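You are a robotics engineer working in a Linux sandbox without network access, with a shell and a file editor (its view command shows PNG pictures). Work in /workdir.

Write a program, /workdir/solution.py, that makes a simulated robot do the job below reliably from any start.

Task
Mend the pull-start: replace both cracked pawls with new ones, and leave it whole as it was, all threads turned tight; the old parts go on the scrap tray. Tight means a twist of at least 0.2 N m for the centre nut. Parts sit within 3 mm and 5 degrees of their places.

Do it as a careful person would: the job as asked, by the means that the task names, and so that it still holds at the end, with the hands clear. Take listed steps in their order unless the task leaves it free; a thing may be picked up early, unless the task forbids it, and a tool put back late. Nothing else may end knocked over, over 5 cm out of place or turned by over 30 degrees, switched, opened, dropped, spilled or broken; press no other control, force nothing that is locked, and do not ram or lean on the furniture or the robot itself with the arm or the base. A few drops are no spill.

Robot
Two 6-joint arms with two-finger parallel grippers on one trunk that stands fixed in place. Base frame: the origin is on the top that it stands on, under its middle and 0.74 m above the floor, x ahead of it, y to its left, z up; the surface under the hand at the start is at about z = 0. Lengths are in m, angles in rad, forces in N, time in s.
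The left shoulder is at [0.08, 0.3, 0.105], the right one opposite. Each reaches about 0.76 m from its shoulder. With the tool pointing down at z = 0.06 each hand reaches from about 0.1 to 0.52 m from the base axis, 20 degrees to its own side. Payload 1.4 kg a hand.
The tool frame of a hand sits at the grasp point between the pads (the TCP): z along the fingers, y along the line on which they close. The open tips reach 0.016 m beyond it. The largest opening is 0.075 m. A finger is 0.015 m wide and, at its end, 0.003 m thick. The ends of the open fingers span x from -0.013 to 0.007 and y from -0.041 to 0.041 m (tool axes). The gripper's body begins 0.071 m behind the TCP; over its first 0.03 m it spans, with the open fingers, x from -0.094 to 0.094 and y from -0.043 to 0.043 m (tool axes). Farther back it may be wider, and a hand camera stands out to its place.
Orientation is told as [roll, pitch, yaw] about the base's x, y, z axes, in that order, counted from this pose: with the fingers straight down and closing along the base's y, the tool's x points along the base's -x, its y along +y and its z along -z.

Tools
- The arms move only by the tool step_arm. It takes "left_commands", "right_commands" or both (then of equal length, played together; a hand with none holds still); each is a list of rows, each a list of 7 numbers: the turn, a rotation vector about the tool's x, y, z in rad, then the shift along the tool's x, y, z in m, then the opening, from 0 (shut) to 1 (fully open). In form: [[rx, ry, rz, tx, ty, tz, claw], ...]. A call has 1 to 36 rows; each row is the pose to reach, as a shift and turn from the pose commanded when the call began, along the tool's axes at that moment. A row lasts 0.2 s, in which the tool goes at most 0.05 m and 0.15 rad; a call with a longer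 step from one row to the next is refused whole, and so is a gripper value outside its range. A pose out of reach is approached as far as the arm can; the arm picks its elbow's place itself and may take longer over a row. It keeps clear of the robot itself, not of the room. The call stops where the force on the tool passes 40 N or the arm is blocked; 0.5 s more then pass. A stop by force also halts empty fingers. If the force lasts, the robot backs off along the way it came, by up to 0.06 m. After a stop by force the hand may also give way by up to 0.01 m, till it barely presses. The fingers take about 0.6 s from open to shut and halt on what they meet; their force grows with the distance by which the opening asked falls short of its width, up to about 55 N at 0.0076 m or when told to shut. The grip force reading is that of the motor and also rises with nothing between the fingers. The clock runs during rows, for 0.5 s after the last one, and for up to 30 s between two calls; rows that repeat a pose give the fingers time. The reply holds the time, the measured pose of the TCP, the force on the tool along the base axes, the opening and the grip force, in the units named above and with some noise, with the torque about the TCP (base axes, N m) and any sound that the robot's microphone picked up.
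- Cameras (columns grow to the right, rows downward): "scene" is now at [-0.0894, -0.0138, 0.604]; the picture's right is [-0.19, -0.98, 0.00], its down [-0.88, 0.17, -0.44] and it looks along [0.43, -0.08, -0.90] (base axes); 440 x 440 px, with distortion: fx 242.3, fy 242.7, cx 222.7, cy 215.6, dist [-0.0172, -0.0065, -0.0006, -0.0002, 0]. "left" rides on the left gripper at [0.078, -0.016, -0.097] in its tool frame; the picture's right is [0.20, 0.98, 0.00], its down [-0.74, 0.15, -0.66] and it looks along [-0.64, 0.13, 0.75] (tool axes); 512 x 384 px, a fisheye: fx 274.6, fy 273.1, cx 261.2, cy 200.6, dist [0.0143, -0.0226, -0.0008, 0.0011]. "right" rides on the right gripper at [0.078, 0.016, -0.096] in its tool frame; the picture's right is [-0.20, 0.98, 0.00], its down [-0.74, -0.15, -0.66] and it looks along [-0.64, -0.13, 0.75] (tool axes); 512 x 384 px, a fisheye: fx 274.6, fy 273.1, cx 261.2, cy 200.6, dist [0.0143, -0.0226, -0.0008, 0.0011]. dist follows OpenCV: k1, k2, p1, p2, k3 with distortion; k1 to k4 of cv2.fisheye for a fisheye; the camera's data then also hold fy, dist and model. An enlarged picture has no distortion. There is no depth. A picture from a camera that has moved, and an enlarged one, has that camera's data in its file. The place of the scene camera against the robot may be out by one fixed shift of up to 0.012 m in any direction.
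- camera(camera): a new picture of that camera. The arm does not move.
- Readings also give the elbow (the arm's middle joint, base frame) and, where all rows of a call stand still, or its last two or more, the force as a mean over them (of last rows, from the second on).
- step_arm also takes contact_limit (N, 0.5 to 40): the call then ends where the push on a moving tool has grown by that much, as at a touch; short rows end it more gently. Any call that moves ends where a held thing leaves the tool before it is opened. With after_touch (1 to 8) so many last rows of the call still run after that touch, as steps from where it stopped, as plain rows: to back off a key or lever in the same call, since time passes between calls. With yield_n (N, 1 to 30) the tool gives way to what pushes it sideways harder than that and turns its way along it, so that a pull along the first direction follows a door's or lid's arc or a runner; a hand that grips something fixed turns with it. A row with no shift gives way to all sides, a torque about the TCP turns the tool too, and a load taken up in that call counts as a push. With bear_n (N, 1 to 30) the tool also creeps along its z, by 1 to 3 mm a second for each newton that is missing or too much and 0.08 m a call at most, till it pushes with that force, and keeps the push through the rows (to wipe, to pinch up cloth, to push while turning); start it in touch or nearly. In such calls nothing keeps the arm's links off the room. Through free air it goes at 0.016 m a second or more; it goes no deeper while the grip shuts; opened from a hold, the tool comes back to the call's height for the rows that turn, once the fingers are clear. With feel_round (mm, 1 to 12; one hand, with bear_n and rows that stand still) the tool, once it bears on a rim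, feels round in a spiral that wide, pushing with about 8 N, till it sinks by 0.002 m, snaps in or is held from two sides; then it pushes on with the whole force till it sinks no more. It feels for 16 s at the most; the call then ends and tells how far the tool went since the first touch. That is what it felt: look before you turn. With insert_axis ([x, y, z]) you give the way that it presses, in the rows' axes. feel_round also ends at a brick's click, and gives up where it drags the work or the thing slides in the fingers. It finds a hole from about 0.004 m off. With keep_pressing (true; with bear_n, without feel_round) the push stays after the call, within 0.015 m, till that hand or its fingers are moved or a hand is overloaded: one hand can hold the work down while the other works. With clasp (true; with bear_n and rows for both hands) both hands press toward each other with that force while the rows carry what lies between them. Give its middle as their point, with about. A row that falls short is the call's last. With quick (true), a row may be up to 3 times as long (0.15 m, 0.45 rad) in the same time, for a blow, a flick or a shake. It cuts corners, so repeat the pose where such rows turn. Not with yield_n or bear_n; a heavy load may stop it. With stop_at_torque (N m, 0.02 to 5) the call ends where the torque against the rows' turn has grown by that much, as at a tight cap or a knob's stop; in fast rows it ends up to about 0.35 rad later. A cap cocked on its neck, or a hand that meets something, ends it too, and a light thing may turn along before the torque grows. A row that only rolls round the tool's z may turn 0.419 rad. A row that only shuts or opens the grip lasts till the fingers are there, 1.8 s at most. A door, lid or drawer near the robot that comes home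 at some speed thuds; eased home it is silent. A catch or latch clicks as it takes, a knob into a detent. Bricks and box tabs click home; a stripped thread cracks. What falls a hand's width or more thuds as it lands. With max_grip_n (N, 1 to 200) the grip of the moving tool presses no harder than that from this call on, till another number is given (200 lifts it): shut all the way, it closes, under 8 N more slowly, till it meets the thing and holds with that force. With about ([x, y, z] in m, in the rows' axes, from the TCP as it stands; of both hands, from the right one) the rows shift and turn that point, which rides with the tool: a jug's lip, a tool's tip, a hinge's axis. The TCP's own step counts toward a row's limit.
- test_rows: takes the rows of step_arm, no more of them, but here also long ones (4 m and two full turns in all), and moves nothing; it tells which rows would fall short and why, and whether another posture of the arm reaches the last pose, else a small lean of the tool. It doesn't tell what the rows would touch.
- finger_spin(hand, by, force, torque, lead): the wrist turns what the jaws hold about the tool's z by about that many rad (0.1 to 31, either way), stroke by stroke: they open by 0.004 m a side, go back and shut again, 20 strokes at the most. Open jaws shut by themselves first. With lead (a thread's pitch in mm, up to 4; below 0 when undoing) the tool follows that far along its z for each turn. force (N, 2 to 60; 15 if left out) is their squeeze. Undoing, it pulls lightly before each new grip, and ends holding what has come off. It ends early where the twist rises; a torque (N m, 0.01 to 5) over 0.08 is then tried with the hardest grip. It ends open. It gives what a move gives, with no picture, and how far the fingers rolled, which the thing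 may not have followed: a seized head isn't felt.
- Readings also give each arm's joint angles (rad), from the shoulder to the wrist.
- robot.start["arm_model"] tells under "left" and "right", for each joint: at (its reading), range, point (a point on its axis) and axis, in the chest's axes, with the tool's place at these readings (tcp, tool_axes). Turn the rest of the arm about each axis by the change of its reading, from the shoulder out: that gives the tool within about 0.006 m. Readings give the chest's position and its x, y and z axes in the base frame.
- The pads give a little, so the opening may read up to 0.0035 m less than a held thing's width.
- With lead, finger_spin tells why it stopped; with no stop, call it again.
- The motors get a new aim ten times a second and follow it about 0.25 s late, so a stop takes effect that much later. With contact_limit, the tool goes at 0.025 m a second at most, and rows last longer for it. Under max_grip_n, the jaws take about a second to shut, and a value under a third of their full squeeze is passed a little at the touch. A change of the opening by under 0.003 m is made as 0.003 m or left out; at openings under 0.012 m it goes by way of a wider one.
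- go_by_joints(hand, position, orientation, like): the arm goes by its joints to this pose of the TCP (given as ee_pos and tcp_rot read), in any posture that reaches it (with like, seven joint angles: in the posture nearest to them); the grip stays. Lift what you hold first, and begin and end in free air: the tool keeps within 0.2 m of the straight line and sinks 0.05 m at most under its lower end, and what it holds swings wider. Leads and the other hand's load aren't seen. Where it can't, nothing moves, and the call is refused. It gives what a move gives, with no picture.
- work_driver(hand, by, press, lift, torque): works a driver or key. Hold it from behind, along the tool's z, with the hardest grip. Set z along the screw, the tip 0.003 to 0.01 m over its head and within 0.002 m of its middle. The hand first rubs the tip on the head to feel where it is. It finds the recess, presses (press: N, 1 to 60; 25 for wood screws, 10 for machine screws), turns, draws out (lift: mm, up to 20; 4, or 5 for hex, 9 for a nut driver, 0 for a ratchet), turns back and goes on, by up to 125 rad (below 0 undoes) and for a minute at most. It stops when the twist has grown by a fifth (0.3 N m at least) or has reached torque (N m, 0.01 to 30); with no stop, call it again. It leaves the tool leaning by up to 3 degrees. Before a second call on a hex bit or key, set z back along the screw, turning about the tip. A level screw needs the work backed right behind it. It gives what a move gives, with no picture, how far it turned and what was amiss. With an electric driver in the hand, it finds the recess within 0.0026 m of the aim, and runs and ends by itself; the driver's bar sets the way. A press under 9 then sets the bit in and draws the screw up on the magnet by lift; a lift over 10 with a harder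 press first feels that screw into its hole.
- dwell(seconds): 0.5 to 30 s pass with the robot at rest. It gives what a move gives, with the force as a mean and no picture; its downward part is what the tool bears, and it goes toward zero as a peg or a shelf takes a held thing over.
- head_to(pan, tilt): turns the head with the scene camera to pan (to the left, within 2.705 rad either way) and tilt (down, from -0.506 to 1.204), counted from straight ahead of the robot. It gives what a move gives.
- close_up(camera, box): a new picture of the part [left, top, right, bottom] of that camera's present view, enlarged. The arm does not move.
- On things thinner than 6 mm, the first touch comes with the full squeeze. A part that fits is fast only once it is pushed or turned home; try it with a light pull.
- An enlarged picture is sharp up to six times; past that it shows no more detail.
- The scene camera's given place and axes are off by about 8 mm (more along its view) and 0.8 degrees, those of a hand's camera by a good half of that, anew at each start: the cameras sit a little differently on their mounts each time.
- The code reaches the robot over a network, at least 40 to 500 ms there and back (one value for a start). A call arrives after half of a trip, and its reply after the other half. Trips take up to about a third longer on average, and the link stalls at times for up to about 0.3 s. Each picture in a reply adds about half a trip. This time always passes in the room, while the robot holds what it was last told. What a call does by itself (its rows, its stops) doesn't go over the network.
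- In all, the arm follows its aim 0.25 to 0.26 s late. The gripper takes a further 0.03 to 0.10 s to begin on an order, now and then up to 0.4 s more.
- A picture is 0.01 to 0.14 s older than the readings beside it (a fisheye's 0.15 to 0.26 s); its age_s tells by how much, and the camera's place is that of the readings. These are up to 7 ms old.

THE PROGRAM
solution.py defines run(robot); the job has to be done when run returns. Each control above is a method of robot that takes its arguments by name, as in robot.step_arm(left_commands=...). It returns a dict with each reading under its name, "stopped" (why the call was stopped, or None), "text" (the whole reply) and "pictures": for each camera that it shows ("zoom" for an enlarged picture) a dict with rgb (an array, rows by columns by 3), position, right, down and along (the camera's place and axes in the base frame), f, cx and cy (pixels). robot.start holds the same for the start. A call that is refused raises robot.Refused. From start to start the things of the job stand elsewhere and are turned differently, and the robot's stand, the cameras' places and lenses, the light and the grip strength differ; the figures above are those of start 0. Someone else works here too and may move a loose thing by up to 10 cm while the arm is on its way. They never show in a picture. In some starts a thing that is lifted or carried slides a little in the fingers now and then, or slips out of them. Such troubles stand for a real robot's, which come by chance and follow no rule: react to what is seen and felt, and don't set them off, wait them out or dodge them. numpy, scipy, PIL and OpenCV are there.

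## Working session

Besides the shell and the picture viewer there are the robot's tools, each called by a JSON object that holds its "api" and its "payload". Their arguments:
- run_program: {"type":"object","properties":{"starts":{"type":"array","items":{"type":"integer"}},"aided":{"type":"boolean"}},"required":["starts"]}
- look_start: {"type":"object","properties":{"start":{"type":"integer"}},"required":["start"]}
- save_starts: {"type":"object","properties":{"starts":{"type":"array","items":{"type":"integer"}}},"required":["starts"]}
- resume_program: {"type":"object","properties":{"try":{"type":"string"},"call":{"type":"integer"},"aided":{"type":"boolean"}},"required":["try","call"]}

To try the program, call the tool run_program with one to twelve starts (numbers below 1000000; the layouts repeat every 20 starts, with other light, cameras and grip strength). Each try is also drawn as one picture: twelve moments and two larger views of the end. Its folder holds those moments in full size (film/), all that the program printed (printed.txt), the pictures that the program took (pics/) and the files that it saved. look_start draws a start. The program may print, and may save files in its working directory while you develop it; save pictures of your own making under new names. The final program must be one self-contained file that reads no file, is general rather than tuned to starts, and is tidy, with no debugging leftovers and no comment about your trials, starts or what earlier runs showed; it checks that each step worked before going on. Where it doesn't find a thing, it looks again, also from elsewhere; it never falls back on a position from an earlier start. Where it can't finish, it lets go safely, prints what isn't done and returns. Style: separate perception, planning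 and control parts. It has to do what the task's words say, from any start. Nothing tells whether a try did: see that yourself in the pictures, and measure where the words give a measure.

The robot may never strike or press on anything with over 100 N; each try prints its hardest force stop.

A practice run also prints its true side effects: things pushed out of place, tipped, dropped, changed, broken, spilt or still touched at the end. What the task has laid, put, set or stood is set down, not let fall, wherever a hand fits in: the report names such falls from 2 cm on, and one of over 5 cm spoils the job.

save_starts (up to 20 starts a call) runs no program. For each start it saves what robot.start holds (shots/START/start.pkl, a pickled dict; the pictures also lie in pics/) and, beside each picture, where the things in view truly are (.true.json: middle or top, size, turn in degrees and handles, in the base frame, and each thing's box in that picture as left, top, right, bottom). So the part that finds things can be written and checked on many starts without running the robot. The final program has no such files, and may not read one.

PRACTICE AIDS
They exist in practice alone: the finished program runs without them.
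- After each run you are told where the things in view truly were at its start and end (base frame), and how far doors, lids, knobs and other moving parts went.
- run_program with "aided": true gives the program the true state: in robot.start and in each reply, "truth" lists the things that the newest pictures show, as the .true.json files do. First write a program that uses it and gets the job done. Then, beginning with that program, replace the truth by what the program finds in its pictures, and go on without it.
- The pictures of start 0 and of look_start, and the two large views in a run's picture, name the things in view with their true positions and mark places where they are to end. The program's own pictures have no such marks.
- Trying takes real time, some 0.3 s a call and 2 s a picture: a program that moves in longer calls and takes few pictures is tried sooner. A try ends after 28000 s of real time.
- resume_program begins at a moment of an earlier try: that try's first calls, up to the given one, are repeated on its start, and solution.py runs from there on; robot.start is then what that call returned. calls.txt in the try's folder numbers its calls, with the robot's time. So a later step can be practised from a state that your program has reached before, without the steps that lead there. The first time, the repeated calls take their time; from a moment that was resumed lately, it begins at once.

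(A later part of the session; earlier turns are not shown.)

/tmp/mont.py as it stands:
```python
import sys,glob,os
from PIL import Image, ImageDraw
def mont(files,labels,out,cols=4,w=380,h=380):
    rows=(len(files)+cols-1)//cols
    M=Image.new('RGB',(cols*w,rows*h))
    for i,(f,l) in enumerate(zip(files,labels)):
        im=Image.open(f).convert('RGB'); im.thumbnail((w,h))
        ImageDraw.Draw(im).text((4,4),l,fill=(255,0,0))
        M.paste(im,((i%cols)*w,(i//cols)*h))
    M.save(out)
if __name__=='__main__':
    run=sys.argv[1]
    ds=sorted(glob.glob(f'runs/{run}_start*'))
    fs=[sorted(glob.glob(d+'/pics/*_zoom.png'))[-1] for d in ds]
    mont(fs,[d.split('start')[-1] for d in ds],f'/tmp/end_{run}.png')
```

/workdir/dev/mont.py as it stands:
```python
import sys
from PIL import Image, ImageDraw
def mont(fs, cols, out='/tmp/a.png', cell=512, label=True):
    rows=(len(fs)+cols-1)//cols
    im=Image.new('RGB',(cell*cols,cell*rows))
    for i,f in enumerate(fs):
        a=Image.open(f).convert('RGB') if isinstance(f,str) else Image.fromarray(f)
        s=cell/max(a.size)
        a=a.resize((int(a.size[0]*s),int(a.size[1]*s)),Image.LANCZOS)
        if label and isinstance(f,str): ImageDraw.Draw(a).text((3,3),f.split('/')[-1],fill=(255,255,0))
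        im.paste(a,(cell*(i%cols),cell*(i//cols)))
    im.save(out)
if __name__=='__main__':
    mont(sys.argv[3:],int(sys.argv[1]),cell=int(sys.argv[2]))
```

{"api": "run_program", "payload": {"starts": [486614,486600,486602,486603,486605,486607,486609,486611,486613,486616,486617,486619]}}

```text
start 486614: the program ran to its end; ended at 639 s after 392 calls; force stops 0; side effects: none; picture: runs/045_start486614/film.png
truly, at the start (base frame, m): white pawl middle [0.284, -0.026, 0.017], turned 8.0 degrees; white pawl middle [0.184, -0.116, 0.017], turned -73.0 degrees; pawl retainer middle [0.265, 0.1, 0.059], turned -90.0 degrees; centre nut middle [0.265, 0.1, 0.079], turned -90.0 degrees; cracked pawl middle [0.236, 0.086, 0.047], turned -105.0 degrees; cracked pawl middle [0.294, 0.114, 0.047], turned 75.0 degrees; scrap tray middle [0.375, -0.105, 0.024], turned -90.0 degrees; blue t-shirt middle [0.326, -0.417, 0.05], its own corners (two of the hem, then the upper outer ends) [[0.369, -0.318, 0.006], [0.35, -0.35, 0.005], [0.286, -0.32, 0.034], [0.301, -0.32, 0.008]], the middle of its top edge [0.305, -0.475, 0.082], 12% lying open; washing basket middle [0.32, -0.42, 0.045], turned 0.0 degrees; pull-start leaflet middle [0.573, 0.116, 0.133], turned -92.0 degrees; pull-start job board middle [0.3, 0.1, 0.005], turned -90.0 degrees; pull-start middle [0.291, 0.1, 0.046], turned -90.0 degrees
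truly, at the end (base frame, m): white pawl middle [0.237, 0.093, 0.047], turned -116.0 degrees; white pawl middle [0.299, 0.11, 0.047], turned 64.0 degrees; pawl retainer middle [0.268, 0.102, 0.059], turned -99.0 degrees; friction washer middle [0.268, 0.102, 0.068], turned -99.0 degrees; centre nut middle [0.268, 0.102, 0.079], turned -57.0 degrees; cracked pawl middle [0.371, -0.08, 0.021], turned -135.0 degrees; cracked pawl middle [0.374, -0.131, 0.021], turned 135.0 degrees; scrap tray middle [0.375, -0.105, 0.024], turned -90.0 degrees; blue t-shirt middle [0.326, -0.417, 0.05], its own corners (two of the hem, then the upper outer ends) [[0.369, -0.318, 0.006], [0.35, -0.35, 0.005], [0.286, -0.32, 0.034], [0.301, -0.32, 0.008]], the middle of its top edge [0.305, -0.475, 0.082], 12% lying open; washing basket middle [0.32, -0.42, 0.045], turned 0.0 degrees; pull-start middle [0.294, 0.097, 0.046], turned -100.0 degrees; pull-start job board middle [0.3, 0.1, 0.005], turned -90.0 degrees; pull-start leaflet middle [0.573, 0.116, 0.133], turned -92.0 degrees
Both pawls are replaced and the nut is tight.

start 486600: the program ran to its end; ended at 677 s after 437 calls; force stops 0; side effects: none; picture: runs/045_start486600/film.png
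truly, at the start (base frame, m): white pawl middle [0.255, -0.03, 0.017], turned 138.0 degrees; white pawl middle [0.175, -0.058, 0.017], turned -99.0 degrees; pawl retainer middle [0.265, 0.1, 0.059], turned -90.0 degrees; friction washer middle [0.265, 0.1, 0.068], turned -90.0 degrees; centre nut middle [0.265, 0.1, 0.079], turned -90.0 degrees; cracked pawl middle [0.236, 0.086, 0.047], turned -105.0 degrees; cracked pawl middle [0.294, 0.114, 0.047], turned 75.0 degrees; scrap tray middle [0.405, -0.101, 0.024], turned -102.0 degrees; blue t-shirt middle [0.326, -0.417, 0.05], its own corners (two of the hem, then the upper outer ends) [[0.369, -0.318, 0.006], [0.35, -0.35, 0.005], [0.286, -0.32, 0.034], [0.301, -0.32, 0.008]], the middle of its top edge [0.305, -0.475, 0.082], 12% lying open; washing basket middle [0.32, -0.42, 0.045], turned 0.0 degrees; pull-start job board middle [0.3, 0.1, 0.005], turned -90.0 degrees; pull-start middle [0.291, 0.1, 0.046], turned -90.0 degrees; pull-start leaflet middle [0.576, 0.096, 0.133], turned -89.0 degrees
truly, at the end (base frame, m): white pawl middle [0.24, 0.091, 0.047], turned -115.0 degrees; white pawl middle [0.302, 0.108, 0.047], turned 65.0 degrees; pawl retainer middle [0.27, 0.099, 0.059], turned -102.0 degrees; friction washer middle [0.271, 0.099, 0.068], turned -104.0 degrees; centre nut middle [0.271, 0.1, 0.079], turned 171.0 degrees; cracked pawl middle [0.409, -0.075, 0.021], turned -147.0 degrees; cracked pawl middle [0.4, -0.123, 0.021], turned 78.0 degrees; scrap tray middle [0.405, -0.101, 0.024], turned -102.0 degrees; blue t-shirt middle [0.326, -0.417, 0.05], its own corners (two of the hem, then the upper outer ends) [[0.369, -0.318, 0.006], [0.35, -0.35, 0.005], [0.286, -0.32, 0.034],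 [0.301, -0.32, 0.008]], the middle of its top edge [0.305, -0.475, 0.082], 12% lying open; washing basket middle [0.32, -0.42, 0.045], turned 0.0 degrees; pull-start middle [0.296, 0.095, 0.046], turned -100.0 degrees; pull-start job board middle [0.3, 0.1, 0.005], turned -90.0 degrees; pull-start leaflet middle [0.576, 0.096, 0.133], turned -89.0 degrees
Both pawls are replaced and the nut is tight.

start 486602: the program ran to its end; ended at 633 s after 399 calls; force stops 0; side effects: none; picture: runs/045_start486602/film.png
truly, at the start (base frame, m): white pawl middle [0.16, -0.026, 0.017], turned -49.0 degrees; white pawl middle [0.166, -0.073, 0.017], turned 176.0 degrees; pawl retainer middle [0.265, 0.15, 0.059], turned -90.0 degrees; friction washer middle [0.265, 0.15, 0.068], turned -90.0 degrees; centre nut middle [0.265, 0.15, 0.079], turned -90.0 degrees; cracked pawl middle [0.236, 0.136, 0.047], turned -105.0 degrees; cracked pawl middle [0.294, 0.164, 0.047], turned 75.0 degrees; scrap tray middle [0.382, -0.046, 0.024], turned 45.0 degrees; blue t-shirt middle [0.326, -0.367, 0.05], its own corners (two of the hem, then the upper outer ends) [[0.369, -0.268, 0.006], [0.35, -0.3, 0.005], [0.286, -0.27, 0.035], [0.301, -0.27, 0.008]], the middle of its top edge [0.304, -0.426, 0.082], 12% lying open; washing basket middle [0.32, -0.37, 0.045], turned 0.0 degrees; pull-start job board middle [0.3, 0.15, 0.005], turned -90.0 degrees; pull-start middle [0.291, 0.15, 0.046], turned -90.0 degrees; pull-start leaflet middle [0.584, 0.147, 0.133], turned -92.0 degrees
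truly, at the end (base frame, m): white pawl middle [0.296, 0.167, 0.047], turned 68.0 degrees; white pawl middle [0.236, 0.145, 0.047], turned -111.0 degrees; pawl retainer middle [0.266, 0.155, 0.059], turned -96.0 degrees; friction washer middle [0.266, 0.156, 0.068], turned -97.0 degrees; centre nut middle [0.266, 0.156, 0.079], turned 168.0 degrees; cracked pawl middle [0.4, -0.027, 0.021], turned -135.0 degrees; cracked pawl middle [0.365, -0.063, 0.021], turned -45.0 degrees; scrap tray middle [0.382, -0.046, 0.024], turned 45.0 degrees; blue t-shirt middle [0.326, -0.367, 0.05], its own corners (two of the hem, then the upper outer ends) [[0.369, -0.268, 0.006], [0.35, -0.3, 0.005], [0.286, -0.27, 0.034], [0.301, -0.27, 0.008]], the middle of its top edge [0.304, -0.425, 0.082], 12% lying open; washing basket middle [0.32, -0.37, 0.045], turned 0.0 degrees; pull-start middle [0.292, 0.153, 0.046], turned -96.0 degrees; pull-start job board middle [0.3, 0.15, 0.005], turned -90.0 degrees; pull-start leaflet middle [0.584, 0.147, 0.133], turned -92.0 degrees
Both pawls are replaced and the nut is tight.

start 486603: the program ran to its end; ended at 872 s after 474 calls; force stops 0; side effects: none; picture: runs/045_start486603/film.png
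truly, at the start (base frame, m): white pawl middle [0.308, -0.179, 0.017], turned -21.0 degrees; white pawl middle [0.211, -0.153, 0.017], turned 78.0 degrees; pawl retainer middle [0.315, 0.05, 0.059], turned -90.0 degrees; centre nut middle [0.315, 0.05, 0.079], turned -90.0 degrees; cracked pawl middle [0.286, 0.036, 0.047], turned -105.0 degrees; cracked pawl middle [0.344, 0.064, 0.047], turned 75.0 degrees; scrap tray middle [0.411, -0.147, 0.024], turned 95.0 degrees; blue t-shirt middle [0.376, -0.467, 0.05], its own corners (two of the hem, then the upper outer ends) [[0.419, -0.368, 0.006], [0.4, -0.4, 0.005], [0.336, -0.37, 0.034], [0.351, -0.37, 0.008]], the middle of its top edge [0.355, -0.525, 0.082], 12% lying open; washing basket middle [0.37, -0.47, 0.045], turned 0.0 degrees; pull-start middle [0.341, 0.05, 0.046], turned -90.0 degrees; pull-start job board middle [0.35, 0.05, 0.005], turned -90.0 degrees; pull-start leaflet middle [0.638, 0.019, 0.133], turned -90.0 degrees
truly, at the end (base frame, m): white pawl middle [0.349, 0.06, 0.047], turned 67.0 degrees; white pawl middle [0.288, 0.04, 0.047], turned -112.0 degrees; pawl retainer middle [0.318, 0.051, 0.059], turned -97.0 degrees; friction washer middle [0.318, 0.051, 0.068], turned -98.0 degrees; centre nut middle [0.318, 0.05, 0.079], turned -63.0 degrees; cracked pawl middle [0.413, -0.172, 0.021], turned -175.0 degrees; cracked pawl middle [0.409, -0.123, 0.021], turned 95.0 degrees; scrap tray middle [0.411, -0.147, 0.024], turned 95.0 degrees; blue t-shirt middle [0.376, -0.467, 0.05], its own corners (two of the hem, then the upper outer ends) [[0.419, -0.368, 0.006], [0.4, -0.4, 0.005], [0.336, -0.37, 0.034], [0.351, -0.37, 0.008]], the middle of its top edge [0.355, -0.525,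 0.082], 12% lying open; washing basket middle [0.37, -0.47, 0.045], turned 0.0 degrees; pull-start middle [0.344, 0.047, 0.046], turned -97.0 degrees; pull-start job board middle [0.35, 0.05, 0.005], turned -90.0 degrees; pull-start leaflet middle [0.638, 0.019, 0.133], turned -90.0 degrees
Both pawls are replaced and the nut is tight.

start 486605: the program ran to its end; ended at 612 s after 410 calls; force stops 0; side effects: none; picture: runs/045_start486605/film.png
truly, at the start (base frame, m): white pawl middle [0.241, -0.171, 0.017], turned -127.0 degrees; white pawl middle [0.28, -0.134, 0.017], turned -90.0 degrees; pawl retainer middle [0.265, 0.05, 0.059], turned -90.0 degrees; centre nut middle [0.265, 0.05, 0.079], turned -90.0 degrees; cracked pawl middle [0.236, 0.036, 0.047], turned -105.0 degrees; cracked pawl middle [0.294, 0.064, 0.047], turned 75.0 degrees; scrap tray middle [0.375, -0.155, 0.024], turned -90.0 degrees; blue t-shirt middle [0.326, -0.467, 0.05], its own corners (two of the hem, then the upper outer ends) [[0.369, -0.368, 0.006], [0.35, -0.4, 0.005], [0.286, -0.37, 0.034], [0.301, -0.37, 0.008]], the middle of its top edge [0.305, -0.525, 0.082], 12% lying open; washing basket middle [0.32, -0.47, 0.045], turned 0.0 degrees; pull-start job board middle [0.3, 0.05, 0.005], turned -90.0 degrees; pull-start middle [0.291, 0.05, 0.046], turned -90.0 degrees; pull-start leaflet middle [0.58, 0.049, 0.133], turned -91.0 degrees
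truly, at the end (base frame, m): white pawl middle [0.301, 0.059, 0.047], turned 66.0 degrees; white pawl middle [0.241, 0.04, 0.047], turned -113.0 degrees; pawl retainer middle [0.271, 0.049, 0.059], turned -98.0 degrees; friction washer middle [0.27, 0.049, 0.068], turned -101.0 degrees; centre nut middle [0.271, 0.05, 0.079], turned -46.0 degrees; cracked pawl middle [0.372, -0.13, 0.021], turned -135.0 degrees; cracked pawl middle [0.372, -0.179, 0.021], turned 0.0 degrees; scrap tray middle [0.375, -0.155, 0.024], turned -90.0 degrees; blue t-shirt middle [0.326, -0.467, 0.05], its own corners (two of the hem, then the upper outer ends) [[0.369, -0.368, 0.006], [0.35, -0.4, 0.005], [0.286, -0.37, 0.034], [0.301, -0.37, 0.008]], the middle of its top edge [0.305, -0.525, 0.082], 12% lying open; washing basket middle [0.32, -0.47, 0.045], turned 0.0 degrees; pull-start middle [0.297, 0.046, 0.046], turned -98.0 degrees; pull-start job board middle [0.3, 0.05, 0.005], turned -90.0 degrees; pull-start leaflet middle [0.58, 0.049, 0.133], turned -91.0 degrees
Both pawls are replaced and the nut is tight.

start 486607: the program ran to its end; ended at 657 s after 412 calls; force stops 0; side effects: none; picture: runs/045_start486607/film.png
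truly, at the start (base frame, m): white pawl middle [0.132, -0.112, 0.012], turned 172.0 degrees; white pawl middle [0.179, -0.073, 0.017], turned 10.0 degrees; pawl retainer middle [0.265, 0.1, 0.059], turned -90.0 degrees; centre nut middle [0.265, 0.1, 0.079], turned -90.0 degrees; cracked pawl middle [0.236, 0.086, 0.047], turned -105.0 degrees; cracked pawl middle [0.294, 0.114, 0.047], turned 75.0 degrees; scrap tray middle [0.356, -0.103, 0.024], turned -66.0 degrees; blue t-shirt middle [0.326, -0.417, 0.05], its own corners (two of the hem, then the upper outer ends) [[0.369, -0.318, 0.006], [0.35, -0.35, 0.005], [0.286, -0.32, 0.034], [0.301, -0.32, 0.008]], the middle of its top edge [0.305, -0.475, 0.082], 12% lying open; washing basket middle [0.32, -0.42, 0.045], turned 0.0 degrees; pull-start job board middle [0.3, 0.1, 0.005], turned -90.0 degrees; pull-start middle [0.291, 0.1, 0.046], turned -90.0 degrees; pull-start leaflet middle [0.578, 0.094, 0.133], turned -93.0 degrees
truly, at the end (base frame, m): white pawl middle [0.24, 0.088, 0.047], turned -111.0 degrees; white pawl middle [0.3, 0.11, 0.047], turned 68.0 degrees; pawl retainer middle [0.269, 0.098, 0.059], turned -96.0 degrees; friction washer middle [0.27, 0.098, 0.068], turned -37.0 degrees; centre nut middle [0.27, 0.099, 0.079], turned -56.0 degrees; cracked pawl middle [0.345, -0.08, 0.021], turned -66.0 degrees; cracked pawl middle [0.366, -0.125, 0.021], turned 114.0 degrees; scrap tray middle [0.356, -0.103, 0.024], turned -66.0 degrees; blue t-shirt middle [0.326, -0.417, 0.05], its own corners (two of the hem, then the upper outer ends) [[0.369, -0.318, 0.006], [0.35, -0.35, 0.005], [0.286, -0.32, 0.034], [0.301, -0.32, 0.008]], the middle of its top edge [0.305, -0.475, 0.082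], 12% lying open; washing basket middle [0.32, -0.42, 0.045], turned 0.0 degrees; pull-start middle [0.295, 0.096, 0.046], turned -96.0 degrees; pull-start job board middle [0.3, 0.1, 0.005], turned -90.0 degrees; pull-start leaflet middle [0.578, 0.094, 0.133], turned -93.0 degrees
Looking for the washer.
Both pawls are replaced and the nut is tight.

start 486609: the program ran to its end; ended at 727 s after 433 calls; force stops 0; side effects: none; picture: runs/045_start486609/film.png
truly, at the start (base frame, m): white pawl middle [0.299, -0.076, 0.017], turned -77.0 degrees; white pawl middle [0.184, -0.105, 0.013], turned -2.0 degrees; pawl retainer middle [0.315, 0.1, 0.059], turned -90.0 degrees; friction washer middle [0.315, 0.1, 0.068], turned -90.0 degrees; centre nut middle [0.315, 0.1, 0.079], turned -90.0 degrees; cracked pawl middle [0.286, 0.086, 0.047], turned -105.0 degrees; cracked pawl middle [0.344, 0.114, 0.047], turned 75.0 degrees; scrap tray middle [0.461, -0.087, 0.024], turned -95.0 degrees; blue t-shirt middle [0.376, -0.417, 0.05], its own corners (two of the hem, then the upper outer ends) [[0.419, -0.318, 0.006], [0.4, -0.35, 0.005], [0.336, -0.32, 0.034], [0.351, -0.32, 0.008]], the middle of its top edge [0.355, -0.475, 0.082], 12% lying open; washing basket middle [0.37, -0.42, 0.045], turned 0.0 degrees; pull-start middle [0.341, 0.1, 0.046], turned -90.0 degrees; pull-start job board middle [0.35, 0.1, 0.005], turned -90.0 degrees; pull-start leaflet middle [0.63, 0.1, 0.133], turned -90.0 degrees
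truly, at the end (base frame, m): white pawl middle [0.349, 0.108, 0.047], turned 66.0 degrees; white pawl middle [0.288, 0.088, 0.047], turned -113.0 degrees; pawl retainer middle [0.318, 0.098, 0.059], turned -97.0 degrees; friction washer middle [0.319, 0.098, 0.068], turned -97.0 degrees; centre nut middle [0.319, 0.098, 0.079], turned -68.0 degrees; cracked pawl middle [0.462, -0.06, 0.021], turned -140.0 degrees; cracked pawl middle [0.457, -0.11, 0.021], turned 130.0 degrees; scrap tray middle [0.461, -0.087, 0.024], turned -95.0 degrees; blue t-shirt middle [0.376, -0.417, 0.05], its own corners (two of the hem, then the upper outer ends) [[0.419, -0.318, 0.006], [0.4, -0.35, 0.005], [0.336, -0.32, 0.034], [0.351, -0.32, 0.008]], the middle of its top edge [0.355, -0.475, 0.082], 12% lying open; washing basket middle [0.37, -0.42, 0.045], turned 0.0 degrees; pull-start middle [0.344, 0.095, 0.046], turned -98.0 degrees; pull-start job board middle [0.35, 0.1, 0.005], turned -90.0 degrees; pull-start leaflet middle [0.63, 0.1, 0.133], turned -90.0 degrees
Both pawls are replaced and the nut is tight.

start 486611: the program ran to its end; ended at 603 s after 385 calls; force stops 0; side effects: none; picture: runs/045_start486611/film.png
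truly, at the start (base frame, m): white pawl middle [0.151, -0.099, 0.017], turned -76.0 degrees; white pawl middle [0.235, -0.103, 0.017], turned -39.0 degrees; pawl retainer middle [0.265, 0.1, 0.059], turned -90.0 degrees; centre nut middle [0.265, 0.1, 0.079], turned -90.0 degrees; cracked pawl middle [0.236, 0.086, 0.047], turned -105.0 degrees; cracked pawl middle [0.294, 0.114, 0.047], turned 75.0 degrees; scrap tray middle [0.411, -0.118, 0.024], turned -106.0 degrees; blue t-shirt middle [0.326, -0.417, 0.05], its own corners (two of the hem, then the upper outer ends) [[0.369, -0.318, 0.006], [0.35, -0.35, 0.005], [0.286, -0.32, 0.034], [0.301, -0.32, 0.008]], the middle of its top edge [0.305, -0.475, 0.082], 12% lying open; washing basket middle [0.32, -0.42, 0.045], turned 0.0 degrees; pull-start job board middle [0.3, 0.1, 0.005], turned -90.0 degrees; pull-start middle [0.291, 0.1, 0.046], turned -90.0 degrees; pull-start leaflet middle [0.58, 0.1, 0.133], turned -90.0 degrees
truly, at the end (base frame, m): white pawl middle [0.238, 0.091, 0.047], turned -113.0 degrees; white pawl middle [0.299, 0.11, 0.047], turned 66.0 degrees; pawl retainer middle [0.269, 0.1, 0.059], turned -98.0 degrees; friction washer middle [0.269, 0.101, 0.068], turned -98.0 degrees; centre nut middle [0.269, 0.1, 0.079], turned -55.0 degrees; cracked pawl middle [0.414, -0.092, 0.021], turned -151.0 degrees; cracked pawl middle [0.405, -0.141, 0.021], turned 74.0 degrees; scrap tray middle [0.411, -0.118, 0.024], turned -106.0 degrees; blue t-shirt middle [0.326, -0.417, 0.05], its own corners (two of the hem, then the upper outer ends) [[0.369, -0.318, 0.006], [0.35, -0.35, 0.005], [0.286, -0.32, 0.034], [0.301, -0.32, 0.008]], the middle of its top edge [0.305, -0.475, 0.082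], 12% lying open; washing basket middle [0.32, -0.42, 0.045], turned 0.0 degrees; pull-start middle [0.294, 0.097, 0.046], turned -98.0 degrees; pull-start job board middle [0.3, 0.1, 0.005], turned -90.0 degrees; pull-start leaflet middle [0.58, 0.1, 0.133], turned -90.0 degrees
Both pawls are replaced and the nut is tight.

start 486613: the program ran to its end; ended at 693 s after 420 calls; force stops 0; side effects: none; picture: runs/045_start486613/film.png
truly, at the start (base frame, m): white pawl middle [0.171, -0.062, 0.017], turned -46.0 degrees; white pawl middle [0.25, -0.099, 0.017], turned -43.0 degrees; pawl retainer middle [0.265, 0.1, 0.059], turned -90.0 degrees; friction washer middle [0.265, 0.1, 0.068], turned -90.0 degrees; centre nut middle [0.265, 0.1, 0.079], turned -90.0 degrees; cracked pawl middle [0.236, 0.086, 0.047], turned -105.0 degrees; cracked pawl middle [0.294, 0.114, 0.047], turned 75.0 degrees; scrap tray middle [0.375, -0.105, 0.024], turned -90.0 degrees; blue t-shirt middle [0.326, -0.417, 0.05], its own corners (two of the hem, then the upper outer ends) [[0.369, -0.318, 0.006], [0.35, -0.35, 0.005], [0.286, -0.32, 0.034], [0.301, -0.32, 0.008]], the middle of its top edge [0.305, -0.475, 0.082], 12% lying open; washing basket middle [0.32, -0.42, 0.045], turned 0.0 degrees; pull-start job board middle [0.3, 0.1, 0.005], turned -90.0 degrees; pull-start middle [0.291, 0.1, 0.046], turned -90.0 degrees; pull-start leaflet middle [0.582, 0.059, 0.133], turned -92.0 degrees
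truly, at the end (base frame, m): white pawl middle [0.296, 0.113, 0.047], turned 68.0 degrees; white pawl middle [0.236, 0.091, 0.047], turned -111.0 degrees; pawl retainer middle [0.266, 0.102, 0.059], turned -96.0 degrees; friction washer middle [0.266, 0.102, 0.068], turned -96.0 degrees; centre nut middle [0.266, 0.102, 0.079], turned 177.0 degrees; cracked pawl middle [0.375, -0.08, 0.021], turned -135.0 degrees; cracked pawl middle [0.373, -0.131, 0.021], turned 135.0 degrees; scrap tray middle [0.375, -0.105, 0.024], turned -90.0 degrees; blue t-shirt middle [0.326, -0.417, 0.05], its own corners (two of the hem, then the upper outer ends) [[0.369, -0.318, 0.006], [0.35, -0.35, 0.005], [0.286, -0.32, 0.034], [0.301, -0.32, 0.008]], the middle of its top edge [0.305, -0.475, 0.082], 12% lying open; washing basket middle [0.32, -0.42, 0.045], turned 0.0 degrees; pull-start middle [0.292, 0.099, 0.046], turned -96.0 degrees; pull-start job board middle [0.3, 0.1, 0.005], turned -90.0 degrees; pull-start leaflet middle [0.582, 0.059, 0.133], turned -92.0 degrees
Both pawls are replaced and the nut is tight.

start 486616: the program ran to its end; ended at 631 s after 396 calls; force stops 0; side effects: none; picture: runs/045_start486616/film.png
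truly, at the start (base frame, m): white pawl middle [0.204, -0.075, 0.017], turned 26.0 degrees; white pawl middle [0.062, -0.088, 0.006], turned -65.0 degrees; pawl retainer middle [0.265, 0.1, 0.059], turned -90.0 degrees; centre nut middle [0.265, 0.1, 0.079], turned -90.0 degrees; cracked pawl middle [0.236, 0.086, 0.047], turned -105.0 degrees; cracked pawl middle [0.294, 0.114, 0.047], turned 75.0 degrees; scrap tray middle [0.375, -0.105, 0.024], turned -90.0 degrees; blue t-shirt middle [0.326, -0.417, 0.05], its own corners (two of the hem, then the upper outer ends) [[0.369, -0.318, 0.006], [0.35, -0.35, 0.005], [0.286, -0.32, 0.034], [0.301, -0.32, 0.008]], the middle of its top edge [0.305, -0.475, 0.082], 12% lying open; washing basket middle [0.32, -0.42, 0.045], turned 0.0 degrees; pull-start job board middle [0.3, 0.1, 0.005], turned -90.0 degrees; pull-start middle [0.291, 0.1, 0.046], turned -90.0 degrees; pull-start leaflet middle [0.575, 0.069, 0.133], turned -88.0 degrees
truly, at the end (base frame, m): white pawl middle [0.302, 0.11, 0.047], turned 67.0 degrees; white pawl middle [0.241, 0.091, 0.047], turned -113.0 degrees; pawl retainer middle [0.271, 0.1, 0.059], turned -97.0 degrees; friction washer middle [0.271, 0.1, 0.068], turned -98.0 degrees; centre nut middle [0.271, 0.101, 0.079], turned -53.0 degrees; cracked pawl middle [0.375, -0.078, 0.021], turned -135.0 degrees; cracked pawl middle [0.374, -0.13, 0.021], turned 135.0 degrees; scrap tray middle [0.375, -0.105, 0.024], turned -90.0 degrees; blue t-shirt middle [0.326, -0.417, 0.05], its own corners (two of the hem, then the upper outer ends) [[0.369, -0.318, 0.006], [0.35, -0.35, 0.005], [0.286, -0.32, 0.034], [0.301, -0.32, 0.008]], the middle of its top edge [0.305, -0.475, 0.082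], 12% lying open; washing basket middle [0.32, -0.42, 0.045], turned 0.0 degrees; pull-start middle [0.297, 0.097, 0.046], turned -98.0 degrees; pull-start job board middle [0.3, 0.1, 0.005], turned -90.0 degrees; pull-start leaflet middle [0.575, 0.069, 0.133], turned -88.0 degrees
Both pawls are replaced and the nut is tight.

start 486617: the program ran to its end; ended at 722 s after 443 calls; force stops 0; side effects: none; picture: runs/045_start486617/film.png
truly, at the start (base frame, m): white pawl middle [0.117, -0.009, 0.006], turned 71.0 degrees; white pawl middle [0.212, -0.189, 0.017], turned 65.0 degrees; pawl retainer middle [0.315, 0.05, 0.059], turned -90.0 degrees; centre nut middle [0.315, 0.05, 0.079], turned -90.0 degrees; cracked pawl middle [0.286, 0.036, 0.047], turned -105.0 degrees; cracked pawl middle [0.344, 0.064, 0.047], turned 75.0 degrees; scrap tray middle [0.439, -0.14, 0.024], turned -37.0 degrees; blue t-shirt middle [0.376, -0.467, 0.05], its own corners (two of the hem, then the upper outer ends) [[0.419, -0.368, 0.006], [0.4, -0.4, 0.005], [0.336, -0.37, 0.034], [0.351, -0.37, 0.008]], the middle of its top edge [0.355, -0.525, 0.082], 12% lying open; washing basket middle [0.37, -0.47, 0.045], turned 0.0 degrees; pull-start middle [0.341, 0.05, 0.046], turned -90.0 degrees; pull-start job board middle [0.35, 0.05, 0.005], turned -90.0 degrees; pull-start leaflet middle [0.634, 0.05, 0.133], turned -91.0 degrees
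truly, at the end (base frame, m): white pawl middle [0.29, 0.039, 0.047], turned -112.0 degrees; white pawl middle [0.35, 0.06, 0.047], turned 69.0 degrees; pawl retainer middle [0.32, 0.049, 0.059], turned -96.0 degrees; friction washer middle [0.32, 0.05, 0.068], turned -97.0 degrees; centre nut middle [0.32, 0.05, 0.079], turned 175.0 degrees; cracked pawl middle [0.46, -0.153, 0.021], turned -172.0 degrees; cracked pawl middle [0.419, -0.126, 0.021], turned 97.0 degrees; scrap tray middle [0.439, -0.14, 0.024], turned -37.0 degrees; blue t-shirt middle [0.376, -0.467, 0.05], its own corners (two of the hem, then the upper outer ends) [[0.419, -0.368, 0.006], [0.4, -0.4, 0.005], [0.336, -0.37, 0.034], [0.351, -0.37, 0.008]], the middle of its top edge [0.355, -0.525, 0.082], 12% lying open; washing basket middle [0.37, -0.47, 0.045], turned 0.0 degrees; pull-start middle [0.346, 0.047, 0.046], turned -96.0 degrees; pull-start job board middle [0.35, 0.05, 0.005], turned -90.0 degrees; pull-start leaflet middle [0.634, 0.05, 0.133], turned -91.0 degrees
Looking for the cracked pawl.
Both pawls are replaced and the nut is tight.

start 486619: the program ran to its end; ended at 600 s after 408 calls; force stops 0; side effects: none; picture: runs/045_start486619/film.png
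truly, at the start (base frame, m): white pawl middle [0.165, -0.058, 0.017], turned -32.0 degrees; white pawl middle [0.218, -0.029, 0.017], turned -43.0 degrees; pawl retainer middle [0.265, 0.1, 0.059], turned -90.0 degrees; centre nut middle [0.265, 0.1, 0.079], turned -90.0 degrees; cracked pawl middle [0.236, 0.086, 0.047], turned -105.0 degrees; cracked pawl middle [0.294, 0.114, 0.047], turned 75.0 degrees; scrap tray middle [0.375, -0.105, 0.024], turned -90.0 degrees; blue t-shirt middle [0.326, -0.417, 0.05], its own corners (two of the hem, then the upper outer ends) [[0.369, -0.318, 0.006], [0.35, -0.35, 0.005], [0.286, -0.32, 0.034], [0.301, -0.32, 0.008]], the middle of its top edge [0.305, -0.475, 0.082], 12% lying open; washing basket middle [0.32, -0.42, 0.045], turned 0.0 degrees; pull-start job board middle [0.3, 0.1, 0.005], turned -90.0 degrees; pull-start leaflet middle [0.578, 0.125, 0.133], turned -91.0 degrees; pull-start middle [0.291, 0.1, 0.046], turned -90.0 degrees
truly, at the end (base frame, m): white pawl middle [0.299, 0.113, 0.047], turned 63.0 degrees; white pawl middle [0.238, 0.097, 0.047], turned -116.0 degrees; pawl retainer middle [0.269, 0.105, 0.059], turned -98.0 degrees; friction washer middle [0.268, 0.105, 0.068], turned -97.0 degrees; centre nut middle [0.269, 0.105, 0.079], turned 169.0 degrees; cracked pawl middle [0.378, -0.083, 0.021], turned -44.0 degrees; cracked pawl middle [0.373, -0.129, 0.021], turned 135.0 degrees; scrap tray middle [0.375, -0.105, 0.024], turned -90.0 degrees; blue t-shirt middle [0.326, -0.417, 0.05], its own corners (two of the hem, then the upper outer ends) [[0.369, -0.318, 0.006], [0.35, -0.35, 0.005], [0.286, -0.32, 0.034], [0.301, -0.32, 0.008]], the middle of its top edge [0.305, -0.475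, 0.082], 12% lying open; washing basket middle [0.32, -0.42, 0.045], turned 0.0 degrees; pull-start middle [0.294, 0.1, 0.046], turned -102.0 degrees; pull-start job board middle [0.3, 0.1, 0.005], turned -90.0 degrees; pull-start leaflet middle [0.578, 0.125, 0.133], turned -91.0 degrees
Both pawls are replaced and the nut is tight.
```

```bash
cd /workdir; cmp solution.py runs/045_start486619/solution.py && echo same; python3 /tmp/mont.py 045; for s in 486607 486617; do echo == $s; ls runs/045_start$s/pics | grep png | tr '\n' ' ' | sed 's/.png//g'; echo; done
```

```text
same
== 486607
000_left 000_right 000_scene 004_scene 005_zoom 006_scene 007_zoom 008_scene 009_zoom 010_zoom 011_zoom 013_scene 014_zoom 015_left 016_zoom 017_left 019_left 022_left 024_left 027_left 028_zoom 030_left 031_zoom 036_left 037_zoom 043_left 044_zoom 049_left 050_zoom 056_left 057_zoom 062_left 063_zoom 069_left 070_zoom 075_left 076_zoom 082_left 083_zoom 089_left 090_zoom 098_left 104_left 105_zoom 108_left 109_zoom 115_left 121_left 122_zoom 124_left 125_zoom 131_left 137_left 138_zoom 141_left 142_zoom 146_left 148_left 149_zoom 155_left 156_zoom 159_left 160_zoom 166_left 169_left 170_zoom 175_left 176_zoom 179_left 180_zoom 184_left 185_zoom 196_left 197_zoom 201_scene 202_zoom 203_right 204_zoom 205_right 207_right 209_right 211_right 214_right 215_zoom 219_left 220_zoom 230_left 231_zoom 234_left 235_zoom 239_left 240_zoom 251_left 252_zoom 254_left 255_zoom 265_left 266_zoom 274_left 275_zoom 278_left 279_zoom 281_scene 282_zoom 283_scene 284_zoom 285_scene 286_zoom 287_zoom 289_left 290_zoom 294_left 295_zoom 306_left 307_zoom 309_left 310_zoom 314_left 315_zoom 324_left 325_zoom 327_left 328_zoom 330_left 331_zoom 340_left 341_zoom 346_left 347_zoom 351_left 352_zoom 357_left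 358_zoom 363_left 364_zoom 369_left 370_zoom 374_left 375_zoom 380_left 381_zoom 386_left 387_zoom 389_scene 390_zoom 392_right 394_right 401_left 402_zoom 404_left 405_zoom 413_left 414_zoom 422_left 423_zoom 432_left 433_zoom 441_left 442_zoom 457_scene 458_zoom 
== 486617
000_left 000_right 000_scene 004_scene 005_zoom 006_scene 007_zoom 008_scene 009_zoom 010_zoom 011_zoom 012_zoom 013_zoom 015_scene 016_zoom 017_left 018_zoom 019_left 021_left 024_left 026_left 029_left 030_zoom 032_left 033_zoom 038_left 039_zoom 047_left 048_zoom 055_left 056_zoom 062_left 063_zoom 070_left 071_zoom 078_left 079_zoom 086_left 087_zoom 094_left 095_zoom 101_left 102_zoom 109_left 110_zoom 120_left 126_left 127_zoom 130_left 131_zoom 135_left 141_left 142_zoom 145_left 146_zoom 150_left 156_left 157_zoom 161_scene 162_zoom 163_right 164_zoom 165_right 167_right 169_right 172_right 174_right 175_zoom 180_right 183_right 184_zoom 189_right 190_zoom 194_left 195_zoom 201_left 207_left 208_zoom 212_right 213_zoom 215_scene 216_zoom 217_scene 218_zoom 219_scene 220_zoom 221_zoom 222_zoom 224_right 225_zoom 229_right 230_zoom 236_right 237_zoom 239_right 240_zoom 248_right 249_zoom 252_left 253_zoom 258_left 259_zoom 268_left 269_zoom 273_right 274_zoom 283_right 284_zoom 287_left 288_zoom 293_left 294_zoom 304_left 305_zoom 308_left 309_zoom 313_left 314_zoom 325_left 326_zoom 328_left 329_zoom 333_left 334_zoom 343_left 344_zoom 346_left 347_zoom 352_left 353_zoom 363_left 364_zoom 366_left 367_zoom 369_left 370_zoom 374_left 375_zoom 380_left 381_zoom 385_left 386_zoom 390_left 391_zoom 396_left 397_zoom 401_left 402_zoom 406_left 407_zoom 412_left 413_zoom 418_left 419_zoom 423_scene 424_zoom 426_right 428_right 434_left 435_zoom 437_left 438_zoom 446_left 447_zoom 457_left 458_zoom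 465_left 466_zoom 474_left 475_zoom 490_scene 491_zoom 
```

View /tmp/end_045.png

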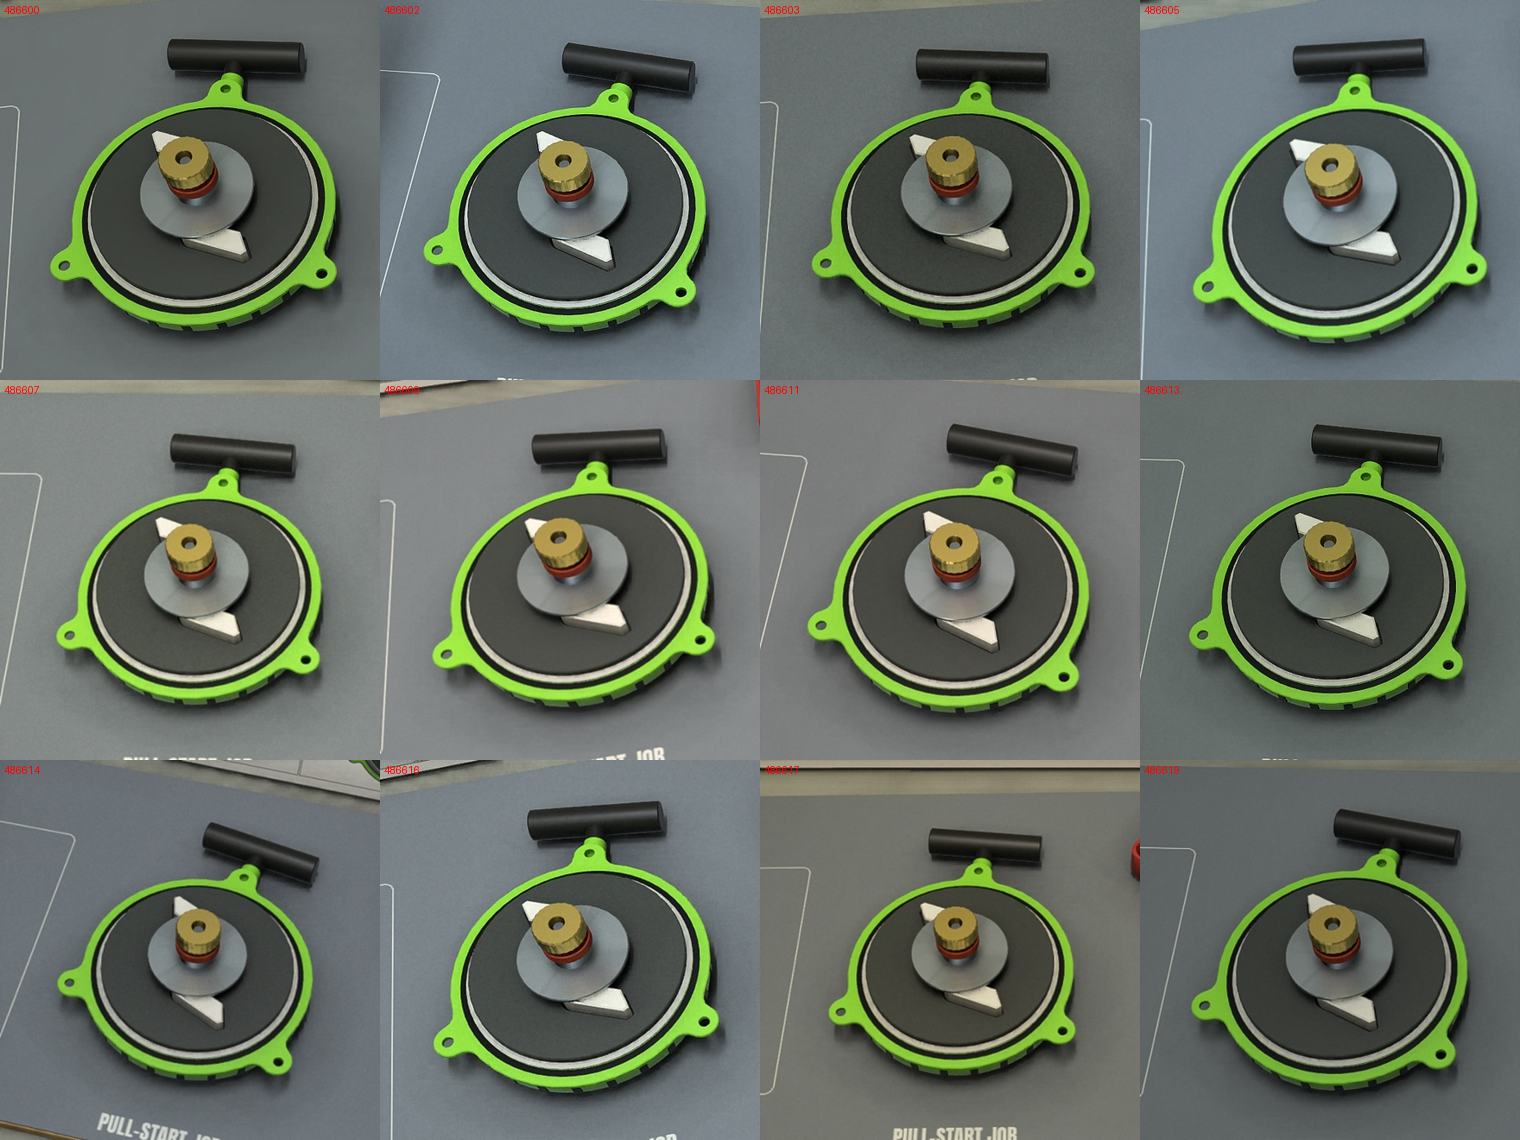

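```bash
cd /workdir; python3 - <<'E'
import sys; sys.path.insert(0,'/tmp')
from mont import mont
a='/workdir/runs/045_start486607/pics/'; b='/workdir/runs/045_start486617/pics/'
fs=[a+x+'.png' for x in ['122_zoom','201_scene','279_zoom','285_scene']]+[b+x+'.png' for x in ['208_zoom','213_zoom','221_zoom','225_zoom']]
mont(fs,[f.split('start')[-1] for f in fs],'/tmp/ev_045.png',cols=4,w=400,h=400)
E
rm -rf /workdir/__pycache__; cmp solution.py /tmp/final_045.py && echo final
```

```text
final
```

View /tmp/ev_045.png

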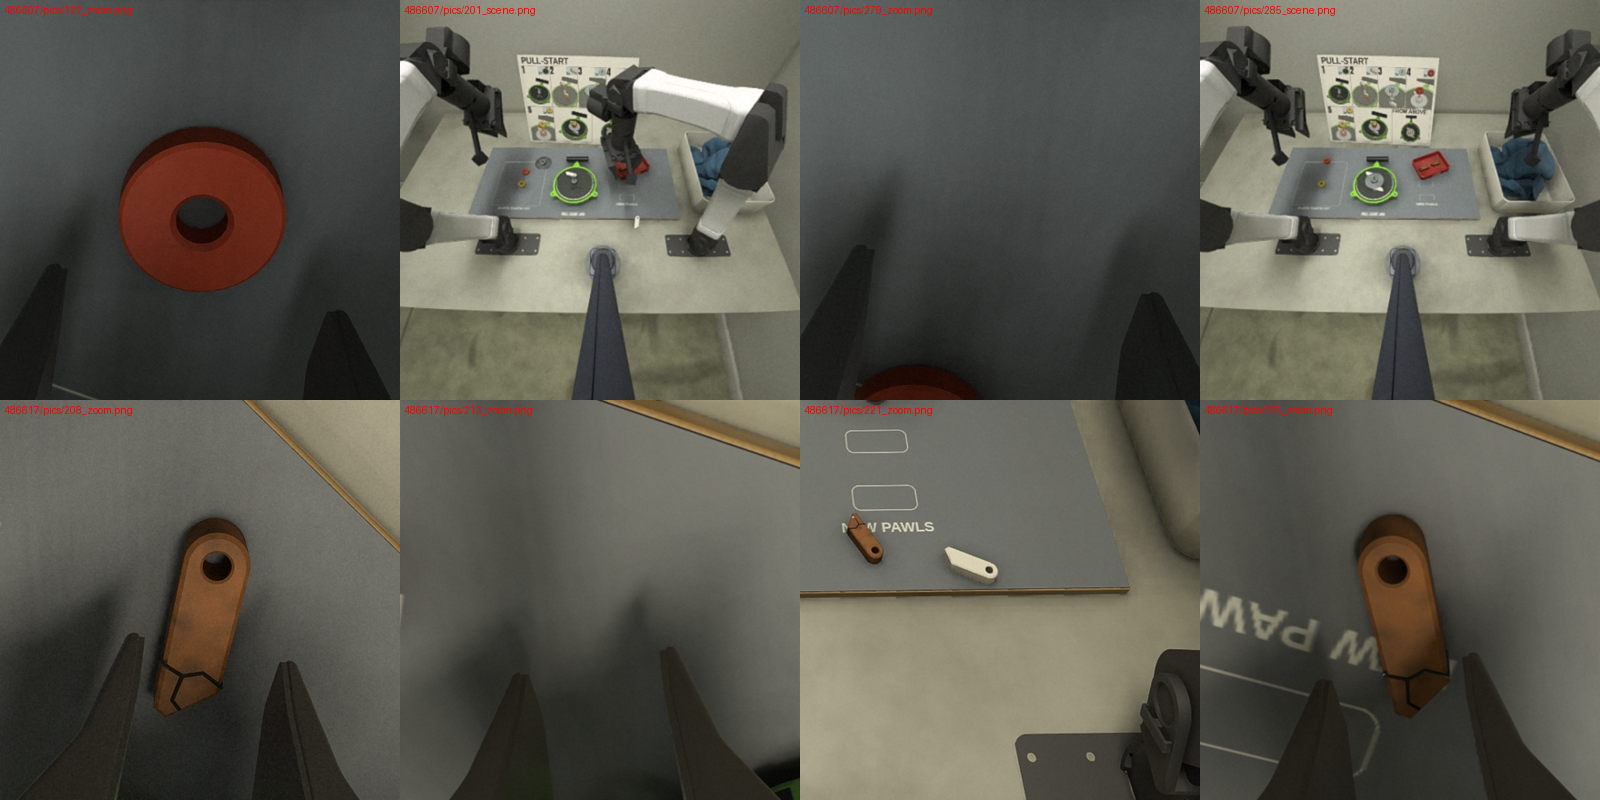

